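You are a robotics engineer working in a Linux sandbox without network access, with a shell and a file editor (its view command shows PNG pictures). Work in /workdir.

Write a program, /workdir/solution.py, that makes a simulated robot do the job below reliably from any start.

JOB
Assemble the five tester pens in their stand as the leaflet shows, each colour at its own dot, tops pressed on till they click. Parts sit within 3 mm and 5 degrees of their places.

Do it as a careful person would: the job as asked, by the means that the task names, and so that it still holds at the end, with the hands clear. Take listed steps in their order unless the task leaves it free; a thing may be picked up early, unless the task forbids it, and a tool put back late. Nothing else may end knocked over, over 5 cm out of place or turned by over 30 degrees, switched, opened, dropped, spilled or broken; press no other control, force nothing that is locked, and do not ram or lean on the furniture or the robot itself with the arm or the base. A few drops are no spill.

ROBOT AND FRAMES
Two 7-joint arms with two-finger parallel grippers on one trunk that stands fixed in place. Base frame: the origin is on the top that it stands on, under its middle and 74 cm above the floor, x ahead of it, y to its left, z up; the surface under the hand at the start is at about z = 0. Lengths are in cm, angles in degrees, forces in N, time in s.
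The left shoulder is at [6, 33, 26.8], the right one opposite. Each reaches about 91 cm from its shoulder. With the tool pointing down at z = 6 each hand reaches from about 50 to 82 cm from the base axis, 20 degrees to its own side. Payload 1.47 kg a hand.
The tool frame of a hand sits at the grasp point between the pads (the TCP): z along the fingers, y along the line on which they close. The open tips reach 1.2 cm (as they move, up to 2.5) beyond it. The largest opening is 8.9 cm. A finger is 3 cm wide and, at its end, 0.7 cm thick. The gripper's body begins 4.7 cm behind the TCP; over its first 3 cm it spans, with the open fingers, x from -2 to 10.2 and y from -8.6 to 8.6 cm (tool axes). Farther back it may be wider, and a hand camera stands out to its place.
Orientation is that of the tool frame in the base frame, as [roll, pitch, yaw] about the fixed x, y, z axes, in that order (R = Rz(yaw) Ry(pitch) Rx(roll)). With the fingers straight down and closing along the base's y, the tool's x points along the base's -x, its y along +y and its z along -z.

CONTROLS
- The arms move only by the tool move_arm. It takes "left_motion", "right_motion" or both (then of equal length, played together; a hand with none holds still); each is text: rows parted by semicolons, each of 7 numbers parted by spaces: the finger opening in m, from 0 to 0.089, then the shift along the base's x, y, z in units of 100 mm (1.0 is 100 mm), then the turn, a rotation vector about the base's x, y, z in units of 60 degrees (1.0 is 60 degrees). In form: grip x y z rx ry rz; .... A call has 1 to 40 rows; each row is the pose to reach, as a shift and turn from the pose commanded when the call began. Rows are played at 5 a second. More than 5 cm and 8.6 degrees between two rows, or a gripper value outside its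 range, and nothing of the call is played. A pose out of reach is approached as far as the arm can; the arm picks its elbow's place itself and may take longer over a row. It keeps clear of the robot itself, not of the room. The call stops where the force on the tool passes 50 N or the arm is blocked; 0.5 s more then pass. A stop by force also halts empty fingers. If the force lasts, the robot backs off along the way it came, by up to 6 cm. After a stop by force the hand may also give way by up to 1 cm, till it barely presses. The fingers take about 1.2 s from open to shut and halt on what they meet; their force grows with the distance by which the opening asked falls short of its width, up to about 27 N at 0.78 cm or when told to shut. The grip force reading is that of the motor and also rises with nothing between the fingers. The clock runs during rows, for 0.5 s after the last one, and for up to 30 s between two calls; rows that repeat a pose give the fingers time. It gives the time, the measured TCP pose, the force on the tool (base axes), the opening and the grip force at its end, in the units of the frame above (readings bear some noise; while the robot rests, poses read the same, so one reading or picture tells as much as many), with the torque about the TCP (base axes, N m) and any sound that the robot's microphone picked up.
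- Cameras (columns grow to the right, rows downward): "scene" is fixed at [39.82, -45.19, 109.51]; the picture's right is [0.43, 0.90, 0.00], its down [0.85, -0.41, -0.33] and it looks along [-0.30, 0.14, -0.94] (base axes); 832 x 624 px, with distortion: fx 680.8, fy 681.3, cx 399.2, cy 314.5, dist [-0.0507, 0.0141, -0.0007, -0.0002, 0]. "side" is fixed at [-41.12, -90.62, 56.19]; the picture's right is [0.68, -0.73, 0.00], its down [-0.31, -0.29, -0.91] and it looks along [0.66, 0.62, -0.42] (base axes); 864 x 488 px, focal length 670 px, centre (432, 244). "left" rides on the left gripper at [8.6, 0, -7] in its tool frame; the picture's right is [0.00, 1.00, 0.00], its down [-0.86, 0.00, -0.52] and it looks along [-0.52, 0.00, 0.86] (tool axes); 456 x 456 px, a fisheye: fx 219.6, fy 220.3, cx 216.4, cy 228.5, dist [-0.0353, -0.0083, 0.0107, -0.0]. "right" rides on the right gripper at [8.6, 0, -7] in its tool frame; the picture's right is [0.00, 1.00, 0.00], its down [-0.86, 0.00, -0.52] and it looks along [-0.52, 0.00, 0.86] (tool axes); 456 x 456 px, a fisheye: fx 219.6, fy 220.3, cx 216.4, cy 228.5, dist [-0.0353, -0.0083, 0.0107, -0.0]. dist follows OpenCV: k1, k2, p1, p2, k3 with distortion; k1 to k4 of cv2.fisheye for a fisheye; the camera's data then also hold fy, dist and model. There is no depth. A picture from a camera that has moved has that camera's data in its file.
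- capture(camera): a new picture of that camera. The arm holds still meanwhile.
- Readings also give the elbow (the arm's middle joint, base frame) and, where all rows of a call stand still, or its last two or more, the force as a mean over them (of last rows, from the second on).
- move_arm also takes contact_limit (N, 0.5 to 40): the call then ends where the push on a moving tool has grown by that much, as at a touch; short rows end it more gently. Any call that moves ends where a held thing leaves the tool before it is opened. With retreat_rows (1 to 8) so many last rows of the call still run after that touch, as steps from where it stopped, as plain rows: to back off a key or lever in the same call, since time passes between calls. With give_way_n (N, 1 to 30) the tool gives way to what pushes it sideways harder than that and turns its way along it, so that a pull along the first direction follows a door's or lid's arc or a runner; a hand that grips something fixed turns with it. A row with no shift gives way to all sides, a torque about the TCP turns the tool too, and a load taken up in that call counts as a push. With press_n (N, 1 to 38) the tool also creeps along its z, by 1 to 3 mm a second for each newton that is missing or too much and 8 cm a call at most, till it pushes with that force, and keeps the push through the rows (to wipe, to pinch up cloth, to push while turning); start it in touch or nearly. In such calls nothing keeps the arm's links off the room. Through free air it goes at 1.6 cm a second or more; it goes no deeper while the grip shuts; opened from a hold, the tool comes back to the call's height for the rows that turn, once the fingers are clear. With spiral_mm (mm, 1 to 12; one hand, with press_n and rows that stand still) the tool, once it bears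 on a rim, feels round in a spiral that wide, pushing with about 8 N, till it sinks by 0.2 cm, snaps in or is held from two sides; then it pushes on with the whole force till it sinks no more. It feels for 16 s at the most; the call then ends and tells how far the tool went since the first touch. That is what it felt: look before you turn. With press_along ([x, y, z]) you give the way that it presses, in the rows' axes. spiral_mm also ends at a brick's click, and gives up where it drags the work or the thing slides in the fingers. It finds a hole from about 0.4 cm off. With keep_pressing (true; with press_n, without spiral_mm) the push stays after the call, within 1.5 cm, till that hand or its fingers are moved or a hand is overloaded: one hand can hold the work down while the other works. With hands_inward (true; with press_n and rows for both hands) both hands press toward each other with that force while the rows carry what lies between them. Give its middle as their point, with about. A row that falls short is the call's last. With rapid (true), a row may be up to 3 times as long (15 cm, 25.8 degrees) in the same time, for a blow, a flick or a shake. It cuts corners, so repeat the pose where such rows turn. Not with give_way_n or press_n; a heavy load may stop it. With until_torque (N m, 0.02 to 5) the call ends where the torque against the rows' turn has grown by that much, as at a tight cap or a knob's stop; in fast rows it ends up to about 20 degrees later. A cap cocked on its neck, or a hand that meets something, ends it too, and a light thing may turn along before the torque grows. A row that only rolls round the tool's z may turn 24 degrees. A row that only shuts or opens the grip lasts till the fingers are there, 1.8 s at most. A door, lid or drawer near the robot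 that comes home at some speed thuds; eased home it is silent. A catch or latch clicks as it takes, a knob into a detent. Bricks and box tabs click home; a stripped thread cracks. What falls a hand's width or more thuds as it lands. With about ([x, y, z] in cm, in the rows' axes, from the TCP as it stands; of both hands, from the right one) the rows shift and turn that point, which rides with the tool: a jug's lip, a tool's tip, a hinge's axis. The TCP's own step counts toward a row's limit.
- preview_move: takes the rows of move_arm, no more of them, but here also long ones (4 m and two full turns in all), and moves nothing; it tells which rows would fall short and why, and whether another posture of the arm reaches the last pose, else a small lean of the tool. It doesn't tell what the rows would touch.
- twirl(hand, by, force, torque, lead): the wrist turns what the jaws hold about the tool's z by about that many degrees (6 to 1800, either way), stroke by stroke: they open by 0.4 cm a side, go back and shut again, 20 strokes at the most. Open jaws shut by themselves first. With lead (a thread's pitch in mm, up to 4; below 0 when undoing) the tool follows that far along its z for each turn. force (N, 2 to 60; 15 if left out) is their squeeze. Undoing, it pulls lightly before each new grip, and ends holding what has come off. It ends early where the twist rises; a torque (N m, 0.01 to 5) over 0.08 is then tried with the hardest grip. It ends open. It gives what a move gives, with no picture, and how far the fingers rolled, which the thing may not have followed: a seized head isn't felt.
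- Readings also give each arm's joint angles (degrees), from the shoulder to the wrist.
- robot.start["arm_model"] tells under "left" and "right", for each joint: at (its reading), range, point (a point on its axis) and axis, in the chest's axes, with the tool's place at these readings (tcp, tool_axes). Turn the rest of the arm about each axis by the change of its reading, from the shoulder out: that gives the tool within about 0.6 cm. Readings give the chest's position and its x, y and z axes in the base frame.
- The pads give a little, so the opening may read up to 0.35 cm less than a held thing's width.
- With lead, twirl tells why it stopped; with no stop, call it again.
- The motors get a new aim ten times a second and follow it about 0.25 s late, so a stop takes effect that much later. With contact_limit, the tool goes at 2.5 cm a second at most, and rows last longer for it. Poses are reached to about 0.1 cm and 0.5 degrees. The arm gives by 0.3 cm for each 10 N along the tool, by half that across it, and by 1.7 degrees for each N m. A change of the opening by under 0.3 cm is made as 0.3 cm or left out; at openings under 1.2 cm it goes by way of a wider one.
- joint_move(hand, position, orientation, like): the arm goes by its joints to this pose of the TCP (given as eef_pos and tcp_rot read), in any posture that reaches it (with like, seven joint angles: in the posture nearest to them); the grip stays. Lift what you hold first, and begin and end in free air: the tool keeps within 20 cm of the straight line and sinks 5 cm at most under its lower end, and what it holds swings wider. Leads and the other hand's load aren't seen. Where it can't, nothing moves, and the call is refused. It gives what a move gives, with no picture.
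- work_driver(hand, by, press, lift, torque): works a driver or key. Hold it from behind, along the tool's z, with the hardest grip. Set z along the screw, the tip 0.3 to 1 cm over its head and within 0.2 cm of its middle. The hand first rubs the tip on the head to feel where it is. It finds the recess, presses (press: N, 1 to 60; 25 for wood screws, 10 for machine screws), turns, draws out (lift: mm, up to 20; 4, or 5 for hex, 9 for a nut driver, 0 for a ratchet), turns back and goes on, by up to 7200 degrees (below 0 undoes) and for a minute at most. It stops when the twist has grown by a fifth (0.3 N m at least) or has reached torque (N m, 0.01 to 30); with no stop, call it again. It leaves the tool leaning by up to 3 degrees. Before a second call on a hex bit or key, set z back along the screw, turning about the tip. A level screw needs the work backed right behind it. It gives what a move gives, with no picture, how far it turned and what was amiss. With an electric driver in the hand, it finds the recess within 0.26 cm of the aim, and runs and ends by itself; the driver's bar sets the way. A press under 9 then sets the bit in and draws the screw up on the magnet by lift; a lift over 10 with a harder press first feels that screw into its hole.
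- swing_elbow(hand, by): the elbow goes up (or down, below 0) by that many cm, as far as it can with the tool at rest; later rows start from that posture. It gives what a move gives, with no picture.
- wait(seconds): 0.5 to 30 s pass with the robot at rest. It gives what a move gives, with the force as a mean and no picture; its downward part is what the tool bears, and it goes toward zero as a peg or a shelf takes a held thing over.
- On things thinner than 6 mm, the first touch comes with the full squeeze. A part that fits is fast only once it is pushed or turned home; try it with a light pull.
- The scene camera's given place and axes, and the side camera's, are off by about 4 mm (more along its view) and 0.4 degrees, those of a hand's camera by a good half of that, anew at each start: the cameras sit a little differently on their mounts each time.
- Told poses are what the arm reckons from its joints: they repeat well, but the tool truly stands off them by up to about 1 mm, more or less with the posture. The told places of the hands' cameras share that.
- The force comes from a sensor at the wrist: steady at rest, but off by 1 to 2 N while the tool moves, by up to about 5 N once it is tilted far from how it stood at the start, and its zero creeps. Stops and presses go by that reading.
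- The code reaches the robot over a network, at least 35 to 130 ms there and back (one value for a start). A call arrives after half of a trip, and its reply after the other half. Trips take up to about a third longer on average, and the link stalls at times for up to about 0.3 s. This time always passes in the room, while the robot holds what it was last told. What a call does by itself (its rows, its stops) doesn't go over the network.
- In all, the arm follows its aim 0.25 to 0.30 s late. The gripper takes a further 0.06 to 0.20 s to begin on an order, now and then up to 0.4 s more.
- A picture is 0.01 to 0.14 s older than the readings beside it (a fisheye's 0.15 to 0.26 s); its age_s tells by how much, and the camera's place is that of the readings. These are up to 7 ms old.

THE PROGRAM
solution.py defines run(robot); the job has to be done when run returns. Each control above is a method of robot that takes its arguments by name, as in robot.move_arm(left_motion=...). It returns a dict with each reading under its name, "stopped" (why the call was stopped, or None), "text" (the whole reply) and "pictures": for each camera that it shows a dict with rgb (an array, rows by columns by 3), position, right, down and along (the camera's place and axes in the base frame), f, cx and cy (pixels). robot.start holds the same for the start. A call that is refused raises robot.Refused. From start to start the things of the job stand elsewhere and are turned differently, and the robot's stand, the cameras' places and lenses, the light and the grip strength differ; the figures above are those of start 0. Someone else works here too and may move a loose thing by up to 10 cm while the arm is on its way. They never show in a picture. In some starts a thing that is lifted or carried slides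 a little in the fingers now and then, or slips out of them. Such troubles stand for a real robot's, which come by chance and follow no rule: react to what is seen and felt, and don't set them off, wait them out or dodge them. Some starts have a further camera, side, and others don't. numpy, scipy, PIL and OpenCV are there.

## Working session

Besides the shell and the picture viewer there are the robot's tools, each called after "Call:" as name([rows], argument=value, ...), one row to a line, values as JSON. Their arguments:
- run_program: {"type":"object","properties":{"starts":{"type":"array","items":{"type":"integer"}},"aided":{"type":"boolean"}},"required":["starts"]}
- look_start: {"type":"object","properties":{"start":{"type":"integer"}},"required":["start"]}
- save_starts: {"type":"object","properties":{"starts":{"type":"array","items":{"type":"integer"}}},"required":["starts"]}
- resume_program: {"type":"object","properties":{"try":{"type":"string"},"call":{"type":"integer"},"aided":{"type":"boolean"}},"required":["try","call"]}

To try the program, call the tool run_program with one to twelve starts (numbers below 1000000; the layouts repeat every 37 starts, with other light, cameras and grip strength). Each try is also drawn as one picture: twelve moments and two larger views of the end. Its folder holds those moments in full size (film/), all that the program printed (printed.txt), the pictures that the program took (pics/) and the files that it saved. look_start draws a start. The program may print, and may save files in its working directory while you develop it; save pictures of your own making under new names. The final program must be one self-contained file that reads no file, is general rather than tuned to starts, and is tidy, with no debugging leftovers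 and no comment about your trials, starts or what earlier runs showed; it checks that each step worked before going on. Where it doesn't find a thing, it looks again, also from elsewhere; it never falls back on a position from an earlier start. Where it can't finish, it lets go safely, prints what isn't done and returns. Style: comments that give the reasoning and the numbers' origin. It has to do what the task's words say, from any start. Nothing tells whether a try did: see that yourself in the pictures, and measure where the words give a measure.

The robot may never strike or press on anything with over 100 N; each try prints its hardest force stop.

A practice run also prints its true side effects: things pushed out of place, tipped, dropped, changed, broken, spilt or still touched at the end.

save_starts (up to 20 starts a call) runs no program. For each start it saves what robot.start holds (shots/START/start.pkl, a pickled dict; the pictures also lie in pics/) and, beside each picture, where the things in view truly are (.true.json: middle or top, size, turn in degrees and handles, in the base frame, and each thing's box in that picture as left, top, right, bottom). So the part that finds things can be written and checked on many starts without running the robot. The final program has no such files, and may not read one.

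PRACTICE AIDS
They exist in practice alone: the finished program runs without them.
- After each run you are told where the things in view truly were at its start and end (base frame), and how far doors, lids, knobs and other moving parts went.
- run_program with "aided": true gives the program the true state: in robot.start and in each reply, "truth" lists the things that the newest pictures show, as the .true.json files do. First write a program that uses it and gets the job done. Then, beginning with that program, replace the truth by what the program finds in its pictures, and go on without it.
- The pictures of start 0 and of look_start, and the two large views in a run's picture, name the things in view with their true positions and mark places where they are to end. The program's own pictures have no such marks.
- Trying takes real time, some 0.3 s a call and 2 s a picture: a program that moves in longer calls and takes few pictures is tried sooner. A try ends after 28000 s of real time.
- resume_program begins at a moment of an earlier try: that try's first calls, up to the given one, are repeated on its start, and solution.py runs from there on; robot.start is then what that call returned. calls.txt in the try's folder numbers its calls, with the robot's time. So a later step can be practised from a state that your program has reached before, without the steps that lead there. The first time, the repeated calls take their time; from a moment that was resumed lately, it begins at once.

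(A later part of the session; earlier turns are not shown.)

```bash
cd /workdir && cat src/50_holds.py src/55_pushes.py src/70_bench.py
```

```text
# ---------------------------------------------------------------- ways to hold a part

# Holds with the pads on the part's sides, from which it can be fitted. The fingers lean from square to its axis
# (0 degrees) toward its upper end (90); their leading corner lies `along` the axis and `depth` past it. A lying
# part has to be stood up, and a lean near 45 shares that quarter turn between taking and fitting.
# Each row: lean, along, depth, cost (how much less sure it is than the best).
SQUARE = {('barrel', False): ((40, 6.9, 1.1, 0), (50, 6.7, 1.1, 0.2), (30, 7.3, 1.0, 0.1), (40, 11.3, 1.2, 0.5),
                              (40, 7.0, 0.48, 2), (25, 7.4, 0.48, 2), (10, 7.7, 0.48, 2)),
          ('barrel', True): ((90, 9.6, 1.5, 0), (70, 10.0, 1.1, 0.5), (50, 10.6, 1.1, 1)),
          ('refill', False): ((30, 10.2, 0.22, 0), (15, 10.4, 0.22, 0), (0, 11.5, 0.22, 0)),
          ('refill', True): ((90, 9.1, 1.5, 0), (70, 9.5, 1.0, 0.7), (50, 9.9, 0.9, 1.5)),
          ('top', False): ((30, 2.5, 0.55, 0), (38, 2.3, 0.55, 0.2), (45, 2.3, 0.55, 0.5), (22, 2.8, 0.55, 0.2),
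                           (0, 3.9, 0.55, 0.3)),
          ('top', True): ((90, 1.4, 1.5, 0), (75, 1.9, 1.1, 0.5), (60, 2.4, 1.1, 1))}
# Gaps below the first figure rule a pose out; the second covers what seeing and moving are commonly off by.
LEAST_GAP, GOOD_GAP = 0.1, 0.4
# Among lying parts the fingers come down to 0.1 cm over the floor. Leaning ones need less room there.
FLOOR_GAP = 0.1
LEANS = np.outer((1, -1), (0.1, 10, 18, 25, 32, 40)).ravel()


class Hold:
    """A tool pose at a part, with the opening to come with and the one at which the fingers should meet it.
    Holds of one `style` have the part in the same place in the hand."""

    def __init__(self, part, position, R, opening, width, cost, style=None):
        self.part, self.position, self.R = part, position, R
        self.opening, self.width, self.cost, self.style = opening, width, cost, style

    held = property(lambda self: self.part.in_tool(self.position, self.R))


def square_holds(part):
    width = 2 * part.radius
    if part.upright:
        normals = [unit(np.cross(part.axis, heading(a))) for a in range(0, 360, 15)]
    else:
        normals = [unit(UP - part.axis * part.axis[2])]
    holds = []
    for (lean, along, depth, cost), flip in itertools.product(SQUARE[part.kind, part.upright], (1, -1)):
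        c, s = np.cos(np.radians(lean)), np.sin(np.radians(lean))
        for normal in normals:
            R = tool_axes(-c * normal - s * part.axis, flip * (c * part.axis - s * normal))
            position = part.at(along) - depth * normal - R @ [1.5 * flip, 0, finger_reach(width)]
            holds.append(Hold(part, position, R, width + 1.0, width, cost, (lean, along, flip)))
    return holds


def on_corner(corner, yaw, lean, opening):
    """Tool poses with the fingers' low corners about these points, leaning by `lean` toward the heading `yaw`.
    A negative lean does the same with the hand turned half round."""
    side = np.where(np.signbit(lean), -1, 1)[:, None]
    c, s = np.cos(np.radians(lean))[:, None], np.abs(np.sin(np.radians(lean)))[:, None]
    z, x = -c * UP - s * heading(yaw), side * (c * heading(yaw) - s * UP)
    return corner - 1.5 * side * x - finger_reach(opening)[:, None] * z, np.stack([x, np.cross(z, x), z], -1)


def pad_span(lean, height):
    """From where to where a leaning pad reaches at this height over its low corner, along the way it leans."""
    lean = np.radians(np.abs(lean)) + 1e-6
    return -np.minimum(height / np.tan(lean), 3 * np.cos(lean)), height * np.tan(lean)


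def loose_holds(part):
    """Holds that are only good for lifting a lying part out of a corner. The fingers may close at any slant to
    its axis: it then turns between the pads until they meet its sides, or it is held from end to end."""
    aside = unit(np.cross(UP, part.axis))
    outline = np.array([part.at(s) + k * r * aside for a, b, r in SHAPES[part.kind] for s in np.linspace(a, b, 5)
                        for k in (-1, 1)]) - part.centre
    yaw, lean, middle = (v.ravel() for v in np.meshgrid(np.arange(0, 360, 5), LEANS, np.arange(-3, 1, 0.1)))
    along, across = heading(yaw) @ outline.T + middle[:, None], heading(yaw + 90) @ outline.T
    slant = np.degrees(np.arcsin(np.abs(heading(yaw + 90) @ part.axis).clip(0, 1)))
    depth = part.radius - FLOOR_GAP
    first, last = pad_span(lean[:, None], depth)
    inside = np.minimum(along - first, last - along)
    # At a steep slant both far corners have to meet the pads. Else its middle should, the more so the more it has
    # to turn.
    corners = np.minimum(*(np.where(v > v.max(1, keepdims=True) - 0.12, inside, -1).max(1) for v in (across, -across)))
    sides = np.minimum(middle - first[:, 0], last[:, 0] - middle) + 0.5 - slant / 45
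    margin = np.where(slant > 40, corners, sides)
    first, last = pad_span(lean[:, None], 2 * depth)
    passed = (along > first - 0.3) & (along < last + 0.3)
    low, high = np.where(passed, across, 0).min(1), np.where(passed, across, 0).max(1)
    width = np.where(slant > 70, high - low, 2 * part.radius)
    corner = (part.centre + heading(yaw + 90) * (low + high)[:, None] / 2 - heading(yaw) * middle[:, None] - depth * UP)
    position, R = on_corner(corner, yaw, lean, width)
    cost = np.abs(lean) / 40 + np.minimum(slant / 45, 0.3 + (90 - slant) / 30) + 2 * np.maximum(0, 0.9 - margin)
    return [Hold(part, position[k], R[k], high[k] - low[k] + 0.7, width[k], cost[k], (yaw[k] // 30, lean[k]))
            for k in np.nonzero(margin > 0.1)[0]]


def gripper_gaps(positions, R, openings, widths, solids):
    """The least gap from the gripper to the solids, as it comes down from above and closes, for each pose."""
    finger = np.vstack([FINGER_POINTS, KNUCKLE_BALLS])
    tips = finger[finger[:, 2] == 0]
    palm = PALM_BALLS + [0, 0, 0, 0.4]
    gaps, live = np.full(len(R), 9.0), np.arange(len(R))
    for shape, opening, rise in ((tips, openings, 0), (tips, widths, 0), (palm, None, 0), (finger, openings, 0),
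                                 (finger, widths, 0), (finger, openings, 1.5), (finger, openings, 4), (palm, None, 4)):
        if not len(live):
            break
        balls = shape if opening is None else both_fingers(shape, opening[live])
        points = placed(balls, positions[live] + rise * UP, R[live])
        middle = points.mean((0, 1))
        span = np.linalg.norm(points - middle, axis=-1).max() + balls[..., 3].max()
        near = [solid for solid in solids if solid.distance(middle) < span + 1]
        gaps[live] = np.minimum(gaps[live], clearance(near, points, balls[..., 3]))
        live = live[gaps[live] > LEAST_GAP]
    return gaps


def clear_holds(holds, solids):
    """Those of the holds that keep clear of the solids, the narrow ones at a higher cost, best first."""
    if not holds:
        return []
    columns = (np.array([getattr(hold, name) for hold in holds]) for name in ('position', 'R', 'opening', 'width'))
    gaps = gripper_gaps(*columns, solids)
    for hold, gap in zip(holds, gaps):
        hold.cost += 8 * max(0, GOOD_GAP - gap) + 0.5 * max(0, 1 - gap)
    return sorted((hold for hold, gap in zip(holds, gaps) if gap > LEAST_GAP), key=lambda hold: hold.cost)


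def standing_holds(held, tip, width):
    """Tool poses that stand the held part (tool frame) upright with its tip there, one for each 15 degrees."""
    part = held.placed(tip, UP)
    own = tool_axes(held.axis, [0, 1, 0])
    turns = [tool_axes(UP, heading(a)) @ own.T for a in range(0, 360, 15)]
    return [Hold(part, tip - R @ held.tip, R, width + 0.8, width, 0) for R in turns]


def lying_holds(held, R, kit, spot, width):
    """Tool poses that lay the held part on the spot as it lies now, one for each 15 degrees."""
    holds = []
    for turned in (turn(UP, a) @ R for a in range(0, 360, 15)):
        part = kit.lying(*held.key, spot, bearing(turned @ held.axis))
        holds.append(Hold(part, part.centre - turned @ held.centre, turned, width + 1.0, width, 0))
    return holds
# ---------------------------------------------------------------- pushing lying parts apart

# Balls that fill a fingertip, in the terms of FINGER_POINTS.
TIP_BALLS = np.array([(x, 0.35, z, 0.35) for x in np.linspace(-1.15, 1.15, 5) for z in (-0.35, -1.0)]
                     + [(x, 0.68, -1.7, 0.68) for x in (-0.8, 0, 0.8)])
# A push is eight figures: where the fingers' lowest corner starts (x, y from the part), the way it goes (x, y), the
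# tool's tilt (about x, y) and yaw, and the opening (shut below 0). These are their ranges and a small change of each.
PUSH_RANGE = np.array([(-3.5, 3.5)] * 2 + [(-5, 5)] * 2 + [(-50, 50)] * 2 + [(0, 360), (-8, 8)])
PUSH_STEP = np.array([0.2, 0.2, 0.6, 0.6, 6, 6, 8, 1])

Push = collections.namedtuple('Push', 'position R opening way cost')


def flat(points):
    return points[..., 0] + 1j * points[..., 1]


class Huddle:
    """Parts that lie close together among walls, seen from above. Each is a row of five discs; places are complex
    numbers, counted from the first part's middle."""

    def __init__(self, parts, walls):
        self.parts, self.origin, first = parts, parts[0].centre, parts[0]
        along = np.linspace(0.4, first.length - 0.4, 5)
        self.along = along - first.length / 2
        self.radius = np.array([next(r for _, b, r in SHAPES[first.kind] if s < b) for s in along])
        grid = Place(self.origin, 0).grid(15, 15, 0.1)[..., None, :]
        self.room, self.from_feet = clearance(walls, grid, 0), clearance(FEET, grid, 0)
        self.outward = flat(unit(np.stack(np.gradient(self.room), -1)))

    @staticmethod
    def cell(places):
        return tuple(np.clip(np.rint(v * 10).astype(int) + 150, 0, 300) for v in (places.real, places.imag))

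    def shove(self, balls, way, drag):
        """Where the discs end when the balls (pushes x balls x 4) go their way, and how badly they jam. Parts this
        light just give way, so overlaps are eased out step by step; `drag` stands for the finger's friction."""
        count, pushes = len(self.parts), len(way)
        middle = np.tile([flat(part.centre - self.origin) for part in self.parts], (pushes, 1))
        yaw = np.tile([np.angle(flat(part.axis)) for part in self.parts], (pushes, 1))
        touch = self.radius[:, None] + balls[:, None, None, :, 3]
        steep = (balls[:, None, None, :, 2] - self.origin[2]) / touch
        reach = touch * np.sqrt(np.maximum(1 - steep ** 2, 0))
        own = np.repeat(np.eye(count), 5, 1)[:, None]
        between = (self.radius[:, None] + np.tile(self.radius, count)) * (1 - own)
        start, jam = flat(balls[..., :3] - self.origin), np.zeros(pushes)
        for share in np.linspace(0, 1, 50):
            arms = np.exp(1j * yaw)[..., None] * self.along
            discs = middle[..., None] + arms
            apart = discs[..., None] - (start + share * way[:, None])[:, None, None] + 1e-9
            overlap = np.maximum(reach - np.abs(apart), 0)
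            deepest = overlap.max(-1)
            force = (overlap * apart / np.abs(apart)).sum(-1) * deepest / (overlap.sum(-1) + 1e-9)
            force += drag * deepest * (way / np.abs(way))[:, None, None]
            # A finger that meets a part from above pinches it against the floor.
            jam = np.maximum(jam, np.where(steep > 0.6, 3 * overlap, overlap - 0.2).max((1, 2, 3)))
            apart = discs[..., None] - discs.reshape(pushes, 1, 1, -1) + 1e-9
            force += (np.maximum(between / np.abs(apart) - 1, 0) * apart).sum(-1)
            cell = self.cell(discs)
            force += np.maximum(self.radius - self.room[cell], 0) * self.outward[cell]
            middle, yaw = middle + 0.35 * force.sum(-1), yaw + 0.35 * (arms.conj() * force).imag.sum(-1)
        return discs, jam

    def crowding(self, discs):
        """How hard parts that lie so are to take: close to each other, to a wall, or to an arm's foot."""
        cell = self.cell(discs)
        cost = (0.5 * np.maximum(0, 0.6 + self.radius - self.room[cell]).max(-1)
                + np.maximum(0, 7 - self.from_feet[cell][..., 2])).sum(1)
        for i, j in itertools.combinations(range(len(self.parts)), 2):
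            apart = np.abs(discs[:, i, :, None] - discs[:, j, None])
            cost += np.maximum(0, 2.2 - (apart - self.radius[:, None] - self.radius).min((1, 2)))
            cost += 0.5 * np.maximum(0, 5.5 - apart[:, 2, 2])
        return cost

    def judge(self, figures, solids):
        """Those of the pushes that keep clear of the solids, best first, and their figures."""
        tilt = Rotation.from_rotvec(np.insert(figures[:, 4:6], 2, 0, 1), degrees=True).as_matrix()
        R = tilt @ on_corner(np.zeros(3), figures[:, 6], np.zeros(len(figures)), np.zeros(len(figures)))[1]
        opening, way = figures[:, 7].clip(0, 8), np.insert(figures[:, 2:4], 2, 0, 1)
        corners = placed(both_fingers(FINGER_POINTS[[0, 1, 24, 25]], opening), np.zeros(3), R)
        lowest = corners[np.arange(len(R)), corners[..., 2].argmin(1)]
        position = self.origin + np.insert(figures[:, :2], 2, FLOOR_GAP - self.parts[0].radius, 1) - lowest
        gaps, live = np.full(len(R), 9.0), np.arange(len(R))
        loose = [solid for part in self.parts for solid in part.solids()]
        for share, around in ((0, solids + loose), (1, solids), (0.33, solids), (0.67, solids)):
            gap = gripper_gaps(position[live] + share * way[live], R[live], opening[live], opening[live], around)
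            gaps[live] = np.minimum(gaps[live], gap)
            live = live[gap > 0.15]
        balls = both_fingers(TIP_BALLS, opening[live])
        balls[..., :3] = placed(balls, position[live], R[live])
        balls = np.take_along_axis(balls, np.argsort(balls[..., 2] - balls[..., 3])[:, :14, None], 1)
        cost = 4 * np.maximum(0, GOOD_GAP - gaps[live]) + 0.03 * np.linalg.norm(way[live], axis=1)
        for drag in (0, 0.6):
            discs, jam = self.shove(balls, flat(way[live]), drag)
            cost += self.crowding(discs) / 2 + 5 * jam
        order = np.argsort(cost)
        return ([Push(position[k], R[k], opening[k], way[k], c) for k, c in zip(live[order], cost[order])],
                figures[live[order]])
# ---------------------------------------------------------------- knowing where things are

# Scores (see likeness) of parts that are there run from 0.55 up; shadows and holes stay below 0.45.
FOUND, SURELY_FOUND = 0.48, 0.7
# Until the kit is found the arms keep high, and within the room that they start in.
UNSEEN_ROOM = [Surroundings(), wall([1, 0, 0], 55), Box([68, 92, 0], np.eye(3), [100, 100, 400]), wall([0, 1, 0], 62)]
# Places along the board over which the right and the left hand look.
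BOARD_ENDS = (-17, -27, -38), (21, 31)
PARTS = list(itertools.product(SHAPES, COLOURS))


class Bench:
    """The kit and the parts as last seen, and the looking that keeps them up to date."""

    def __init__(self, robot):
        readings = dict(robot.start)
        self.hands = left, right = [Hand(robot, side, readings) for side in ('left', 'right')]
        left.other, right.other = right, left
        self.kit, self.parts, self.fitted, self.doubtful = None, {}, set(), False

    def things(self, *but):
        return self.kit.solids + [solid for key, part in self.parts.items() if key not in but for solid in part.solids()]

    def obstacles(self, *but):
        return self.things(*but) + self.kit.keep_out() if self.kit else UNSEEN_ROOM

    def go(self, hand, q):
        """One arm works at a time, while the other rests."""
        if not hand.other.parked:
            hand.other.travel(Hand.REST, self.obstacles())
        hand.travel(q, self.obstacles())

    def look_at(self, target, distance, direction=-UP, hands=None, unlike=()):
        """A view of the target along about that direction, if possible with the hand that is at work and with the
        tool turned unlike the given orientations. The target shows clear of the fingers, above the picture's middle."""
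        sight = tool_axes([-0.3, 0, 0.95], [1, 0, 0])
        for hand in hands or sorted(self.hands, key=lambda hand: hand.parked):
            for swerve in ([np.zeros(3)], [0.35 * heading(a) for a in range(0, 360, 90)]):
                directions = np.repeat(unit(unit(direction) + swerve), 24, 0)
                R = np.array([tool_axes(d, heading(15 * k) + 1e-3 * UP) @ sight.T for k, d in enumerate(directions)])
                places = target - distance * directions - R @ CAMERA_PLACE
                q, cost = hand.postures(places[:, None], R, hand.shape() + [0, 0, 0, 1.5], self.obstacles(), 8)
                novelty = np.array([min([90] + [angle_between(r, u) for u in unlike]) for r in R])
                cost = cost + np.linalg.norm(q - hand.q, axis=-1) / 150 - novelty[:, None] / 30
                if np.isfinite(cost.min()):
                    self.go(hand, q[np.unravel_index(cost.argmin(), cost.shape)])
                    return [hand.look()]
        return []

    def find_kit(self, hand):
        views = []
        for x, y in ((28, -14), (28, 4), (20, -26), (20, 14), (36, -6)):
            views += self.look_at(np.array([x, y, 0]), 44, hands=[hand])
            stand = len(views) > 1 and find_stand(views, [28, -5, BOARD[2] + STAND[2]], 28)
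            if stand:
                hand.white = stand_white(views, stand)
                board = find_board([view.retuned(hand.mount, hand.white) for view in views], stand)
                if board:
                    self.kit = Kit(board, stand, None)
                    return
        raise Trouble('the stand and its board are not to be seen')

    def tune(self, hand):
        """Calibrates the hand's camera on the stand, from above and from both ends with the tool turned each time."""
        views, turns = [], []
        for direction in ([0, 0, -1], [0, 0.6, -1], [0, -0.6, -1], [0, 0, -1], [0.4, 0.3, -1], [-0.4, -0.3, -1]):
            views += self.look_at(self.kit.stand.origin, 20, direction, [hand], turns)
            turns.append(hand.R)
            found = len(views) >= 4 and calibrate(views, self.kit.stand)
            if found:
                hand.mount, self.kit.stand = found
                hand.white = stand_white(views, self.kit.stand)
                return [view.retuned(hand.mount, hand.white) for view in views]
        raise Trouble('the %s camera could not be calibrated' % hand.side)

    def survey(self):
        for hand in self.hands:
            if hand.position[2] < 33:
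                hand.shift((33 - hand.position[2]) * UP)
        self.find_kit(self.hands[1])
        # The tall refills have to be avoided before it is known which is which.
        self.parts = {('refill', colour): self.kit.slots('refill', colour)[k] for k, colour in enumerate(COLOURS)}
        above, views, heights = [], [], []
        for hand, end in zip(self.hands[::-1], BOARD_ENDS):
            above += self.tune(hand)
            heights.append(self.kit.stand.origin[2])
            views += self.look_along(end)
        self.kit.board.origin[2] = np.mean(heights) - STAND[2]
        self.kit.order = [COLOURS[k] for k in dot_colours(above, self.kit.stand).argmax(1)]
        if len(set(self.kit.order)) < 5 or refine_board(views + above, self.kit) < 200:
            raise Trouble('the kit does not look as the leaflet shows it')
        self.parts = {}
        self.update(views, PARTS)

    def look_along(self, places):
        return [view for y in places for view in self.look_at(self.kit.board.at(np.array([-0.5, y, 0])), 24)]

    def review(self):
        """Looks over the whole board again, which slides at a push of some 5 N."""
        views = self.look_along(BOARD_ENDS[1][::-1] + (0,) + BOARD_ENDS[0])
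        rough = find_board(views, self.kit.stand)
        if rough and np.linalg.norm((rough.at(BOARD / 2) - self.kit.board.at(BOARD / 2))[:2]) > 1.5:
            self.kit.board = Place([*rough.origin[:2], self.kit.board.origin[2]], rough.yaw)
        refine_board(views, self.kit)
        self.update(views, [key for key in PARTS if key not in self.fitted])
        self.doubtful = False

    def update(self, views, keys):
        """Looks for these parts where they were, then in their slots, then anywhere in view. The best matches
        claim their places first. A part is forgotten when its place shows without it."""
        solids, found = self.things(*keys)[2:], []

        def fits(guesses):
            return [settle(views, part, self.kit, solids) for part in guesses
                    if (likeness(views, part, solids) or 0) > 0.15]

        for key in keys:
            before = self.parts.get(key)
            if not views or before and likeness(views, before, solids) is None:
                continue
            self.parts.pop(key, None)
            own = fits([before] if before else [])
            for guess in (lambda: self.kit.slots(*key), lambda: lying_guesses(views, *key, self.kit)):
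                if not any(score > (FOUND if part.upright else SURELY_FOUND) for score, part in own):
                    own += fits(guess())
            found += own
        for score, part in sorted(found, key=lambda match: -match[0]):
            taken = [solid for other in self.parts.values() for solid in other.solids()]
            spine = part.at(np.linspace(0.2, 0.8, 7) * part.length)
            if score > FOUND and part.key not in self.parts and clearance(taken, spine, 0) > 0:
                self.parts[part.key] = part

    def search(self, key, near):
        """Looks about a point and then all along the board, from above and from both sides."""
        board = self.kit.board
        spots = sorted((board.at(np.array([0, y, 0])) for y in range(-42, 43, 14)),
                       key=lambda spot: np.linalg.norm(spot - near))
        for lean, spot in itertools.product((0, 0.5, -0.4), [near * [1, 1, 0]] + spots):
            self.update(self.look_at(spot + 6 * lean * board.axes[:, 0], 26, lean * board.axes[:, 0] - UP), [key])
            if key in self.parts:
                return
        raise Trouble('the %s %s is not to be seen' % key[::-1])

    def check_stand(self, hand):
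        """Makes sure that the stand is still where it was, and finds it again if not. Gives whether that showed from
        where the hand is. Places found by one arm differ by up to 0.25 cm from posture to posture."""
        before, solids = self.kit.stand, self.things()[3:] + (hand.load.solids() if hand.held else [])

        def unmoved(stand):
            return stand and np.linalg.norm(stand.at(HOLES) - before.at(HOLES), axis=1).max() < 0.35

        if unmoved(locate_stand(hand.look(), self.kit, before, solids)):
            return True
        for direction in ([0.3, 0, -1], [0.3, 0.5, -1], [0.3, -0.5, -1], [0, 0, -1]):
            for view in self.look_at(before.origin, 26, before.axes @ direction, [hand]):
                stand = (locate_stand(view, self.kit, before, solids)
                         or locate_stand(view, self.kit, find_stand([view], before.origin, 12), ()))
                if stand and not unmoved(stand):
                    self.kit.stand, self.doubtful = stand, True
                    self.parts.update({key: self.kit.fitted(*key) for key in self.fitted})
                if stand:
                    return False
        raise Trouble('the stand is not to be seen')
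```

```bash
cd /workdir && cat src/80_job.py dbg.py
```

```text
# ---------------------------------------------------------------- the job

HOVER = 8.0
# How far each part's tip is taken past its rim: a barrel until its shoulder meets the hole's edge, a refill until
# the fingers are 0.5 cm over the barrel, a top by the length of its spigot.
DEPTH = {'barrel': 1.8, 'refill': 8.6, 'top': 0.8}
# Where to feel next for an opening that was missed, in steps along the pads (x) and across them (y). The pads centre
# a part across themselves, so most of the doubt lies along them.
PROBES = ((0, 0), (1, 0), (-1, 0), (0.5, 0.85), (-0.5, -0.85), (-0.5, 0.85), (0.5, -0.85), (2, 0), (-2, 0),
          (1.5, 0.85), (-1.5, -0.85), (-1.5, 0.85), (1.5, -0.85), (0, 1.7), (0, -1.7), (3, 0), (-3, 0))
PROBE_STEP = {'barrel': 0.5, 'refill': 0.4, 'top': 0.28}


class Job(Bench):
    def __init__(self, robot):
        super().__init__(robot)
        self.setbacks, self.last_seen, self.upright, self.taken = collections.Counter(), {}, set(), None
        self.random = np.random.default_rng(0)

    def reachable(self, hand, holds, rise, solids):
        """(cost, hold, posture) for each posture from which the hand can come down by `rise` to one of the holds."""
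        if not holds:
            return []
        stations = np.array([[hold.position + rise * UP, hold.position] for hold in holds])
        q, cost = hand.postures(stations, np.array([hold.R for hold in holds]), PALM_BALLS, solids, 8)
        return [(cost[i, j] + holds[i].cost, holds[i], q[i, j]) for i, j in zip(*np.nonzero(np.isfinite(cost)))]

    def nearest(self, hand, holds, rise, solids):
        """The handiest of the holds and the posture above it."""
        options = self.reachable(hand, holds, rise, solids)
        if not options:
            raise Trouble('the %s hand cannot get there' % hand.side)
        return min(options, key=lambda option: option[0] + np.linalg.norm(option[2] - hand.q) / 150)[1:]

    def fittings(self, held, width):
        """The free tool poses with the held part at full depth in its place."""
        kind, colour = held.key
        tip = self.kit.hole(colour) + (RIM[kind] - DEPTH[kind]) * UP
        return clear_holds(standing_holds(held, tip, width), self.obstacles(held.key, *itertools.product(
            [own for own in SHAPES if (own, colour) in self.fitted], [colour])))

    def plan(self, part, holds, to_fit):
        """The best (hand, hold, posture above it), or None. With `to_fit`, the same hand must be able to go on
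        to the stand. After setbacks chance weighs in, so that the same thing isn't tried over and over."""
        solids, styles, best = self.obstacles(part.key), {}, (np.inf,)
        for hold in holds:
            hold.cost += self.random.uniform(0, 0.5 * self.setbacks[part.key])
        for hold in clear_holds(holds, solids):
            styles.setdefault(hold.style, []).append(hold)
        for hand, group in itertools.product(sorted(self.hands, key=lambda hand: hand.parked), styles.values()):
            change = 1.5 * (not hand.other.parked)
            starts = group[0].cost + change < best[0] and self.reachable(hand, group[:24], HOVER, solids)
            if not starts:
                continue
            q = np.array([start[2] for start in starts])
            costs = np.array([start[0] for start in starts]) + change + np.linalg.norm(q - hand.q, axis=1) / 150
            if to_fit and costs.min() < best[0]:
                ends = self.reachable(hand, self.fittings(group[0].held, group[0].width), DEPTH[part.kind] + 5, solids)
                costs += np.min([np.full(len(q), np.inf)]
                                + [cost + np.linalg.norm(q - end, axis=1) / 150 for cost, _, end in ends], 0)
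            if costs.min() < best[0]:
                best = (costs.min(), hand) + starts[costs.argmin()][1:]
        return best[1:] or None

    def approach(self, key, holds_of, to_fit=False):
        """Brings a hand above the part, and looks again from there: the part may have been moved, and the arm's own
        errors cancel out from so near. Gives the hand and its hold, or None where there is no hold."""
        looked = None
        for _ in range(4):
            if key not in self.parts:
                self.search(key, self.last_seen.get(key, self.kit.board.origin))
            part = self.parts[key]
            self.last_seen[key] = part.centre
            plan = self.plan(part, holds_of(part), to_fit)
            if plan is None:
                return None
            hand, hold, q = plan
            hand.set_opening(hold.opening)
            self.go(hand, q)
            if looked and looked[0] is hand and np.linalg.norm(part.centre - looked[1]) < 1:
                return hand, hold
            looked = hand, part.centre
            self.update([hand.look()], [other for other, thing in self.parts.items() if other not in self.fitted
                                        and (other == key or np.linalg.norm(thing.centre - part.centre) < 6)])
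        raise Trouble('the %s does not keep still' % part.name)

    def lower(self, hand, hold):
        """Comes down to the hold, the last 2 cm slowly and ready to stop at a touch."""
        hand.reach(hold.position + 2 * UP, hold.R, contact_limit=6)
        hand.aim(np.zeros(3), hold.position + 2 * UP)
        hand.shift(hold.position - hand.position, step=0.4, contact_limit=4)
        if hand.position[2] > hold.position[2] + 0.25:
            raise Trouble('the fingers met something on their way down')

    def take(self, key, hand, hold, loosely=False):
        part = self.parts[key]
        self.lower(hand, hold)
        held = part.in_tool(hand.position, hand.R)
        # The full squeeze comes at 0.78 cm under the part's width.
        hand.set_opening(0 if loosely else max(hold.width - 0.9, 0))
        least, most = (0.3, part.length + 0.4) if loosely else (hold.width - 0.35, hold.width + 0.3)
        if not least < hand.width < most:
            width = hand.width
            hand.set_opening(hold.opening)
            raise Trouble('the fingers closed to %.1f cm on the %s' % (width, part.name))
        # The pads have centred the part and, unless it is held from end to end, turned it square to themselves.
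        axis = held.axis if hand.width > 2 else unit(held.axis * [1, 0, 1])
        hand.held = held.placed(held.centre * [1, 0, 1] - axis * held.length / 2, axis)
        hand.grip, hand.heard = (0.55 if loosely else hand.width), ''
        self.taken = hold
        del self.parts[key]
        hand.shift(HOVER * UP)
        self.check_grip(hand)

    def check_grip(self, hand):
        if hand.width < hand.grip - 0.25:
            part, hand.held = hand.load, None
            self.last_seen[part.key], self.doubtful = part.centre, True
            raise Trouble('the %s slipped from the fingers' % part.name)

    def let_go(self, hand, part, opening, rise):
        hand.set_opening(opening)
        hand.held, self.parts[part.key] = None, part
        hand.shift(rise * UP)

    def feel(self, hand, rim, depth, step):
        """Lowers the held part from over the rim until it touches. Gives how deep its tip got and whether it touched."""
        hand.aim(hand.held.tip, rim + 0.6 * UP)
        reply = hand.shift(-(depth + 0.6) * UP, step=step, contact_limit=2.5)
        self.check_grip(hand)
        return rim[2] - hand.load.tip[2], bool(reply['stopped'])

    def press(self, hand, forces):
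        """Whether the top clicked home. That takes about 14 N."""
        for force in forces:
            if 'snap' not in hand.heard:
                hand.shift(np.zeros(3), rest=8, press_n=force, press_along=[0, 0, -1])
        return 'snap' in hand.heard

    def insert(self, hand):
        """Feels for the opening and takes the held part into it."""
        kind, colour = hand.held.key
        across = unit(hand.R[:, 1] * [1, 1, 0])
        steps = PROBE_STEP[kind] * np.array([np.cross(UP, across), across])
        for probe in PROBES:
            rim = self.kit.hole(colour) + RIM[kind] * UP + probe @ steps
            if kind == 'barrel':
                if self.feel(hand, rim, DEPTH[kind], 0.4)[0] > 0.9:
                    return
            elif kind == 'refill':
                # Beside the barrel the refill would come down on the stand, 7.4 cm below the rim.
                if self.feel(hand, rim, DEPTH[kind], 0.4)[0] > 8:
                    return
            else:
                depth, touched = self.feel(hand, rim, DEPTH[kind] + 0.6, 0.1)
                if touched and depth > 0.35:
                    return
            hand.shift((rim[2] + 0.6 - hand.load.tip[2]) * UP, step=1.5)
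        self.upright.discard(colour)
        raise Trouble('the %s found no way in' % hand.held.name)

    def carry(self, hand, width):
        """Brings the held part over its place, and gives the tool's pose for it at full depth."""
        goal, q = self.nearest(hand, self.fittings(hand.held, width), DEPTH[hand.held.kind] + 5, self.obstacles())
        self.go(hand, q)
        self.check_grip(hand)
        return goal

    def fit(self, key):
        kind, colour = key
        if kind != 'barrel' and colour not in self.upright:
            self.straighten(colour)
        found = self.approach(key, square_holds, to_fit=True)
        if not found:
            return False
        hand, hold = found
        self.take(key, hand, hold)
        goal = self.carry(hand, hold.width)
        if not self.check_stand(hand):
            goal = self.carry(hand, hold.width)
        hand.reach(goal.position + (DEPTH[kind] + 0.6) * UP, goal.R, contact_limit=6)
        self.insert(hand)
        clicked = kind == 'top' and self.press(hand, (15, 19))
        if kind == 'barrel':
            # Its shoulder catches on the hole's edge while it is gripped; it slides home between loosened pads.
            hand.set_opening(hold.width + 0.3)
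        elif kind == 'top':
            hand.shift(0.3 * UP)
        self.let_go(hand, self.kit.fitted(*key), hold.width + 0.8, 7)
        self.confirm(key, hand, clicked)
        self.fitted.add(key)
        return True

    def confirm(self, key, hand, clicked):
        view = hand.look()

    def from_above(self, colour, height, sides, opening):
        """Brings a hand over a pen, for its fingertips to come straight down to that height over the stand."""
        barrel = self.kit.fitted('barrel', colour)
        position = self.kit.hole(colour) + (height + finger_reach(opening)) * UP
        holds = [Hold(barrel, position, tool_axes(-UP, side), opening, opening, 0) for side in sides]
        solids = self.obstacles(*itertools.product(SHAPES, [colour]))
        options = [(cost + np.linalg.norm(q - hand.q) / 150 + 1.5 * (not hand.other.parked), hand, hold, q)
                   for hand in self.hands for cost, hold, q in self.reachable(hand, holds, 5, solids)]
        if not options:
            raise Trouble('neither hand gets over the %s pen' % colour)
        _, hand, hold, q = min(options, key=lambda option: option[0])
        hand.set_opening(opening)
        self.go(hand, q)
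        return hand, hold

    def straighten(self, colour):
        """A barrel may lean by 5 degrees in its hole, 0.8 cm at the rim, and is too clear to see which way.
        Closing the fingers on its rim, across the row and then along it, stands it up."""
        width = 2 * SHAPES['barrel'][-1][2]
        for side in self.kit.stand.axes.T[1::-1]:
            hand, hold = self.from_above(colour, RIM['top'] - 1.2, (side, -side), width + 2.1)
            self.lower(hand, hold)
            hand.set_opening(width - 0.4)
            found = hand.width > width - 0.25
            hand.set_opening(width + 1)
            hand.shift(5 * UP)
            if not found:
                raise Trouble('the %s barrel is not in its hole' % colour)
        self.upright.add(colour)

    def move_out(self, key):
        """Lifts a part out of a corner and lays it where it can be taken properly."""
        found = not self.parts[key].upright and self.approach(key, loose_holds)
        if not found:
            return False
        hand, hold = found
        self.take(key, hand, hold, loosely=True)
        self.lay_down(hand)
        return True

    def lay_down(self, hand):
        held, solids, options = hand.held, self.obstacles(), []
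        for spot, cost in self.kit.spots():
            if all(np.linalg.norm(part.centre[:2] - spot[:2]) > 5 for part in self.parts.values()):
                holds = clear_holds(lying_holds(held, hand.R, self.kit, spot, hand.width), solids)
                best = {hold: (own + cost + np.linalg.norm(q - hand.q) / 150, hold, q) for own, hold, q in sorted(
                    self.reachable(hand, holds, HOVER, solids), key=lambda o: -o[0] - np.linalg.norm(o[2] - hand.q) / 150)}
                options += best.values()
        for _, hold, q in sorted(options, key=lambda option: option[0] + self.random.uniform(0, 1))[:30]:
            part = hold.part
            if self.plan(part, square_holds(part), True):
                self.go(hand, q)
                self.check_grip(hand)
                hand.reach(hold.position + 1.5 * UP, hold.R, contact_limit=6)
                hand.shift(-1.6 * UP, step=0.2, contact_limit=2.5)
                self.let_go(hand, part, hand.width + 1, HOVER)
                return
        raise Trouble('there is no place to lay the %s down' % held.name)

    def plan_push(self, key):
        """The best (hand, push, posture above it) that gives a lying part more room, or None. Pushes are drawn
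        by chance, and then again around the best ones that an arm can make."""
        part = self.parts[key]
        near = sorted((other for other in self.parts.values() if not other.upright and other.kind == part.kind
                       and np.linalg.norm(other.centre - part.centre) < 7),
                      key=lambda other: np.linalg.norm(other.centre - part.centre))
        keys = [other.key for other in near]
        huddle, solids = Huddle(near, self.things(*keys)[2:]), self.obstacles(*keys)
        figures, best = self.random.uniform(*PUSH_RANGE.T, (60000, 8)), (np.inf,)
        for spread in (2, 1, 0.5, 0):
            pushes, figures = huddle.judge(figures, solids + FEET)
            pushes, costs = pushes[:150], []
            if not pushes:
                break
            stations = np.array([push.position + [HOVER * UP, np.zeros(3), push.way] for push in pushes])
            for hand in self.hands:
                q, cost = hand.postures(stations, np.array([push.R for push in pushes]), PALM_BALLS, solids, 4)
                cost = (np.array([push.cost for push in pushes])[:, None] + 0.2 * cost + 0.2 * (not hand.other.parked)
                        + np.linalg.norm(q - hand.q, axis=-1) / 1000)
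                i, j = np.unravel_index(cost.argmin(), cost.shape)
                best = min(best, (cost[i, j], hand, pushes[i], q[i, j]), key=lambda option: option[0])
                costs.append(cost.min(1))
            parents = figures[np.argsort(np.min(costs, 0))[:30]]
            figures = self.random.normal(np.repeat(parents, 120, 0), spread * PUSH_STEP)
        return best[1:] or None

    def nudge(self, key):
        return False

    def put_back(self, hand):
        """Sets the held part down as it was taken."""
        hold = self.taken
        _, q = self.nearest(hand, [hold], HOVER, self.obstacles())
        self.go(hand, q)
        hand.reach(hold.position + 5 * UP, hold.R, contact_limit=6)
        hand.aim(np.zeros(3), hold.position + 5 * UP)
        hand.shift(hold.position - hand.position, step=0.4, contact_limit=2.5)
        self.let_go(hand, hold.part, max(hold.opening, hand.width + 0.6), HOVER)

    def recover(self):
        """Gets the hands clear and empty."""
        for hand in self.hands:
            if not hand.parked and hand.position[2] < 20:
                hand.shift(min(20 - hand.position[2], HOVER) * UP, contact_limit=8)
            if hand.held:
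                self.put_back(hand)

    def assemble(self, kind, colours):
        """Fits this kind of part to each pen. What can be taken as it lies goes first, which makes room for the rest."""
        while True:
            if self.doubtful:
                self.review()
            todo = sorted(((kind, colour) for colour in colours if (kind, colour) not in self.fitted
                           and self.setbacks[kind, colour] < 6), key=self.setbacks.__getitem__)
            if not todo:
                return [colour for colour in colours if (kind, colour) in self.fitted]
            for action, key in itertools.product((self.fit, self.move_out, self.nudge), todo):
                try:
                    if action(key):
                        self.setbacks[key] += 0.25 * (key not in self.fitted)
                        break
                except Trouble as trouble:
                    print('Trying again:', trouble)
                    self.setbacks[key] += 1
                    self.recover()
                    break
            else:
                self.setbacks.update(todo * 2)

    def work(self):
        self.survey()
        colours = self.assemble('barrel', self.kit.order)
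        for colour in colours[::-1]:
            self.straighten(colour)
        colours = self.assemble('refill', colours)
        self.update(self.look_along(BOARD_ENDS[0]), [('top', colour) for colour in colours])
        self.assemble('top', colours)
import pickle,time,traceback,inspect
np.set_printoptions(precision=2,suppress=True,linewidth=170)
class Spy:
    def __init__(s,r): s.r=r; s.start=r.start; s.Refused=r.Refused; s.log=[]; s.n=0; s.truth={}; s.v=False; s.last=None; s.all=[]
    def __getattr__(s,name):
        def f(**k):
            s.n+=1
            try: L=getattr(s.r,name)(**k)
            except s.r.Refused as e:
                h=[h for h in JOB.hands if h.side==k.get('hand')]
                print('  #%d'%s.n,name,'REFUSED',*([h[0].q.round(),np.round(k['like']),h[0].arm.agility(np.array([h[0].q,k['like']]))] if h else [str(e)[:150]]));raise
            if name=='capture': s.truth={t['name'].replace('pen ','').replace('bare ',''):t for t in L.get('truth',[])}
            elif name!='wait':
                h=k.get('hand') or ('left' if 'left_motion' in k else 'right')
                ex=[l for l in L['text'].split('\n') if not l.startswith(('left','right','chest','time','head'))]
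                s.last=' '.join(map(str,['  #%d'%s.n,name[:4],h[0],L[h+'_eef_pos'],'F',L[h+'_force'],'w',L[h+'_width'],[e[:110] for e in ex]]))
                s.all.append(s.last+' '+inspect.stack()[2].function+' '+inspect.stack()[3].function+' '+str(L[h+'_joint angles']))
                if name=='joint_move' and np.abs(np.array(L[h+'_joint angles'])-k['like']).max()>12: print('  #%d other posture'%s.n,np.round(k['like']),np.round(L[h+'_joint angles']))
                if s.v or [l for l in ex if l!='heard: snap' and 'changed by as much' not in l]: print(s.last)
            return L
        return f
def wrap(cls,name,after=None,before=None):
    old=getattr(cls,name)
    def f(self,*a,**k):
        if before: before(self,*a,**k)
        r=old(self,*a,**k)
        if after: after(self,r,*a,**k)
        return r
    setattr(cls,name,f)
def off(part):
    t=SPY.truth.get(part.name)
    return '?' if t is None else '%s tilt %d'%(np.array(t['centre'])-part.centre,t['tilt'])
def on_look(hand,view):
    tag=inspect.stack()[2].function
    SPY.log.append(dict(n=SPY.n,tag=tag,side=hand.side,picture=view.picture,position=hand.position,R=hand.R,width=hand.width,mount=hand.mount,white=hand.white,truth=SPY.truth,held=hand.held and (hand.held.key,hand.held.tip,hand.held.axis),
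       parts={k:(p.tip,p.axis) for k,p in JOB.parts.items()},cur=CUR[0],order=JOB.kit and JOB.kit.order,kit=JOB.kit and (JOB.kit.board.origin.copy(),JOB.kit.board.yaw,JOB.kit.stand.origin.copy(),JOB.kit.stand.yaw)))
    if hand.held:
        t=SPY.truth.get(hand.held.name)
        if t:
            e=(np.array(t['centre'])-hand.load.centre)@hand.R
            if np.linalg.norm(e)>.33 or abs(t['tilt']-np.degrees(np.arccos(abs(hand.load.axis[2]))))>3: print('  #%d'%SPY.n,'HELD off',hand.held.name,e,'tilt',t['tilt'])
    for k in JOB.fitted:
        p=JOB.parts[k];t=SPY.truth.get(p.name)
        if t and k[0]!='refill':
            bad=t['tilt']>1 or np.linalg.norm(np.array(t['centre'])-p.centre)>.33
            if bad!=(k in BAD): BAD.symmetric_difference_update([k]);print('  #%d'%SPY.n,'LEANS' if bad else 'straight',p.name,off(p))
CUR=[None];BAD=set();BEFORE={}
def on_take(job,key,hand,hold,**k):
    CUR[0]=key;t=SPY.truth.get(job.parts[key].name)
    if key[0]!='barrel' and not job.parts[key].upright or t and np.linalg.norm(t['centre']-job.parts[key].centre)>.25:
        print('#%d'%SPY.n,'take',*key,hand.side[0],np.array(hold.style),'cost %.1f'%hold.cost,'op %.1f'%hold.opening,off(job.parts[key]))
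def on_update(j,r,views,keys):
    for k in keys:
        a,b=BEFORE.get(k),j.parts.get(k)
        if a and b is None: print('  #%d LOST'%SPY.n,*k)
        elif a and len(BEFORE)>5 and (np.linalg.norm(a.centre-b.centre)>.5 or a.axis@b.axis<.9): print('  #%d MOVED'%SPY.n,*k,b.centre-a.centre,'dot %.1f'%(a.axis@b.axis),off(b))
def hooks():
    wrap(Hand,'look',on_look);wrap(Job,'take',before=on_take)
    wrap(Job,'feel',lambda j,r,*a:FEEL.append('%.2f%s'%(r[0],'*' if r[1] else '')))
    wrap(Job,'insert',lambda j,r,*a:len(FEEL)>1 and print('  #%d feel'%SPY.n,CUR[0],*FEEL),lambda *a:FEEL.clear())
    wrap(Job,'press',lambda j,r,*a:r or print('  #%d NO SNAP'%SPY.n,CUR[0],*FEEL))
    wrap(Job,'survey',lambda j,r:len(j.parts)<15 and print('#%d'%SPY.n,'survey misses',[k for k in PARTS if k not in j.parts]))
    wrap(Job,'check_stand',lambda j,r,*a:j.doubtful and print('  STAND relocated',j.kit.stand.origin,j.kit.stand.yaw))
    wrap(Job,'search',before=lambda j,k,n:print('  #%d search'%SPY.n,k))
    wrap(Job,'update',on_update,lambda j,*a:(BEFORE.clear(),BEFORE.update(j.parts)))
    wrap(Job,'assemble',before=lambda j,k,c:dump(j,k))
    wrap(Job,'nudge',before=lambda j,k:dump(j,'nudge'))
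    wrap(Job,'recover',before=lambda j:print(SPY.last,*FEEL))
    wrap(Job,'review',before=lambda j:print('  #%d review'%SPY.n))
    wrap(Job,'lay_down',before=lambda j,h:print('  grip %.2f'%h.width))
DUMPED=set()
def dump(j,tag):
    if tag in DUMPED: return
    DUMPED.add(tag);tag in ('top','nudge') and print('#%d'%SPY.n,'stage',tag)
    k=j.kit
    pickle.dump(dict(n=SPY.n,board=(k.board.origin,k.board.yaw),stand=(k.stand.origin,k.stand.yaw),order=k.order,parts={a:(p.tip,p.axis) for a,p in j.parts.items()},fitted=j.fitted,upright=j.upright,
      hands=[(h.mount,h.white,h.opening) for h in j.hands],start={a:SPY.start[a] for a in ('arm_model','chest position')}),open('state_%s.pkl'%tag,'wb'))
def restore(robot,path):
    global SPY,JOB
    d=pickle.load(open(path,'rb'));SPY=Spy(robot);SPY.n=d['n'];SPY.start=dict(robot.start,**d['start']);hooks();j=JOB=Job(SPY)
    j.kit=Kit(Place(*d['board']),Place(*d['stand']),d['order']);j.parts={a:Part(*a,*v) for a,v in d['parts'].items()};j.fitted=d['fitted'];j.upright=d.get('upright',set(COLOURS))
    for h,(m,w,o) in zip(j.hands,d['hands']): h.mount,h.white,h.opening=m,w,o
    return j
def finish(f):
    try: f()
    except Exception: print(traceback.format_exc()[-900:])
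    print('END missing',[k for k in PARTS if k not in JOB.fitted],'cpu %d'%time.process_time())
    pickle.dump(SPY.log,open('log.pkl','wb'));open('all.txt','w').write('\n'.join(SPY.all))
FEEL=[]
def run(robot):
    global SPY,JOB
    SPY=Spy(robot);hooks();JOB=Job(SPY)
    finish(JOB.work)
```

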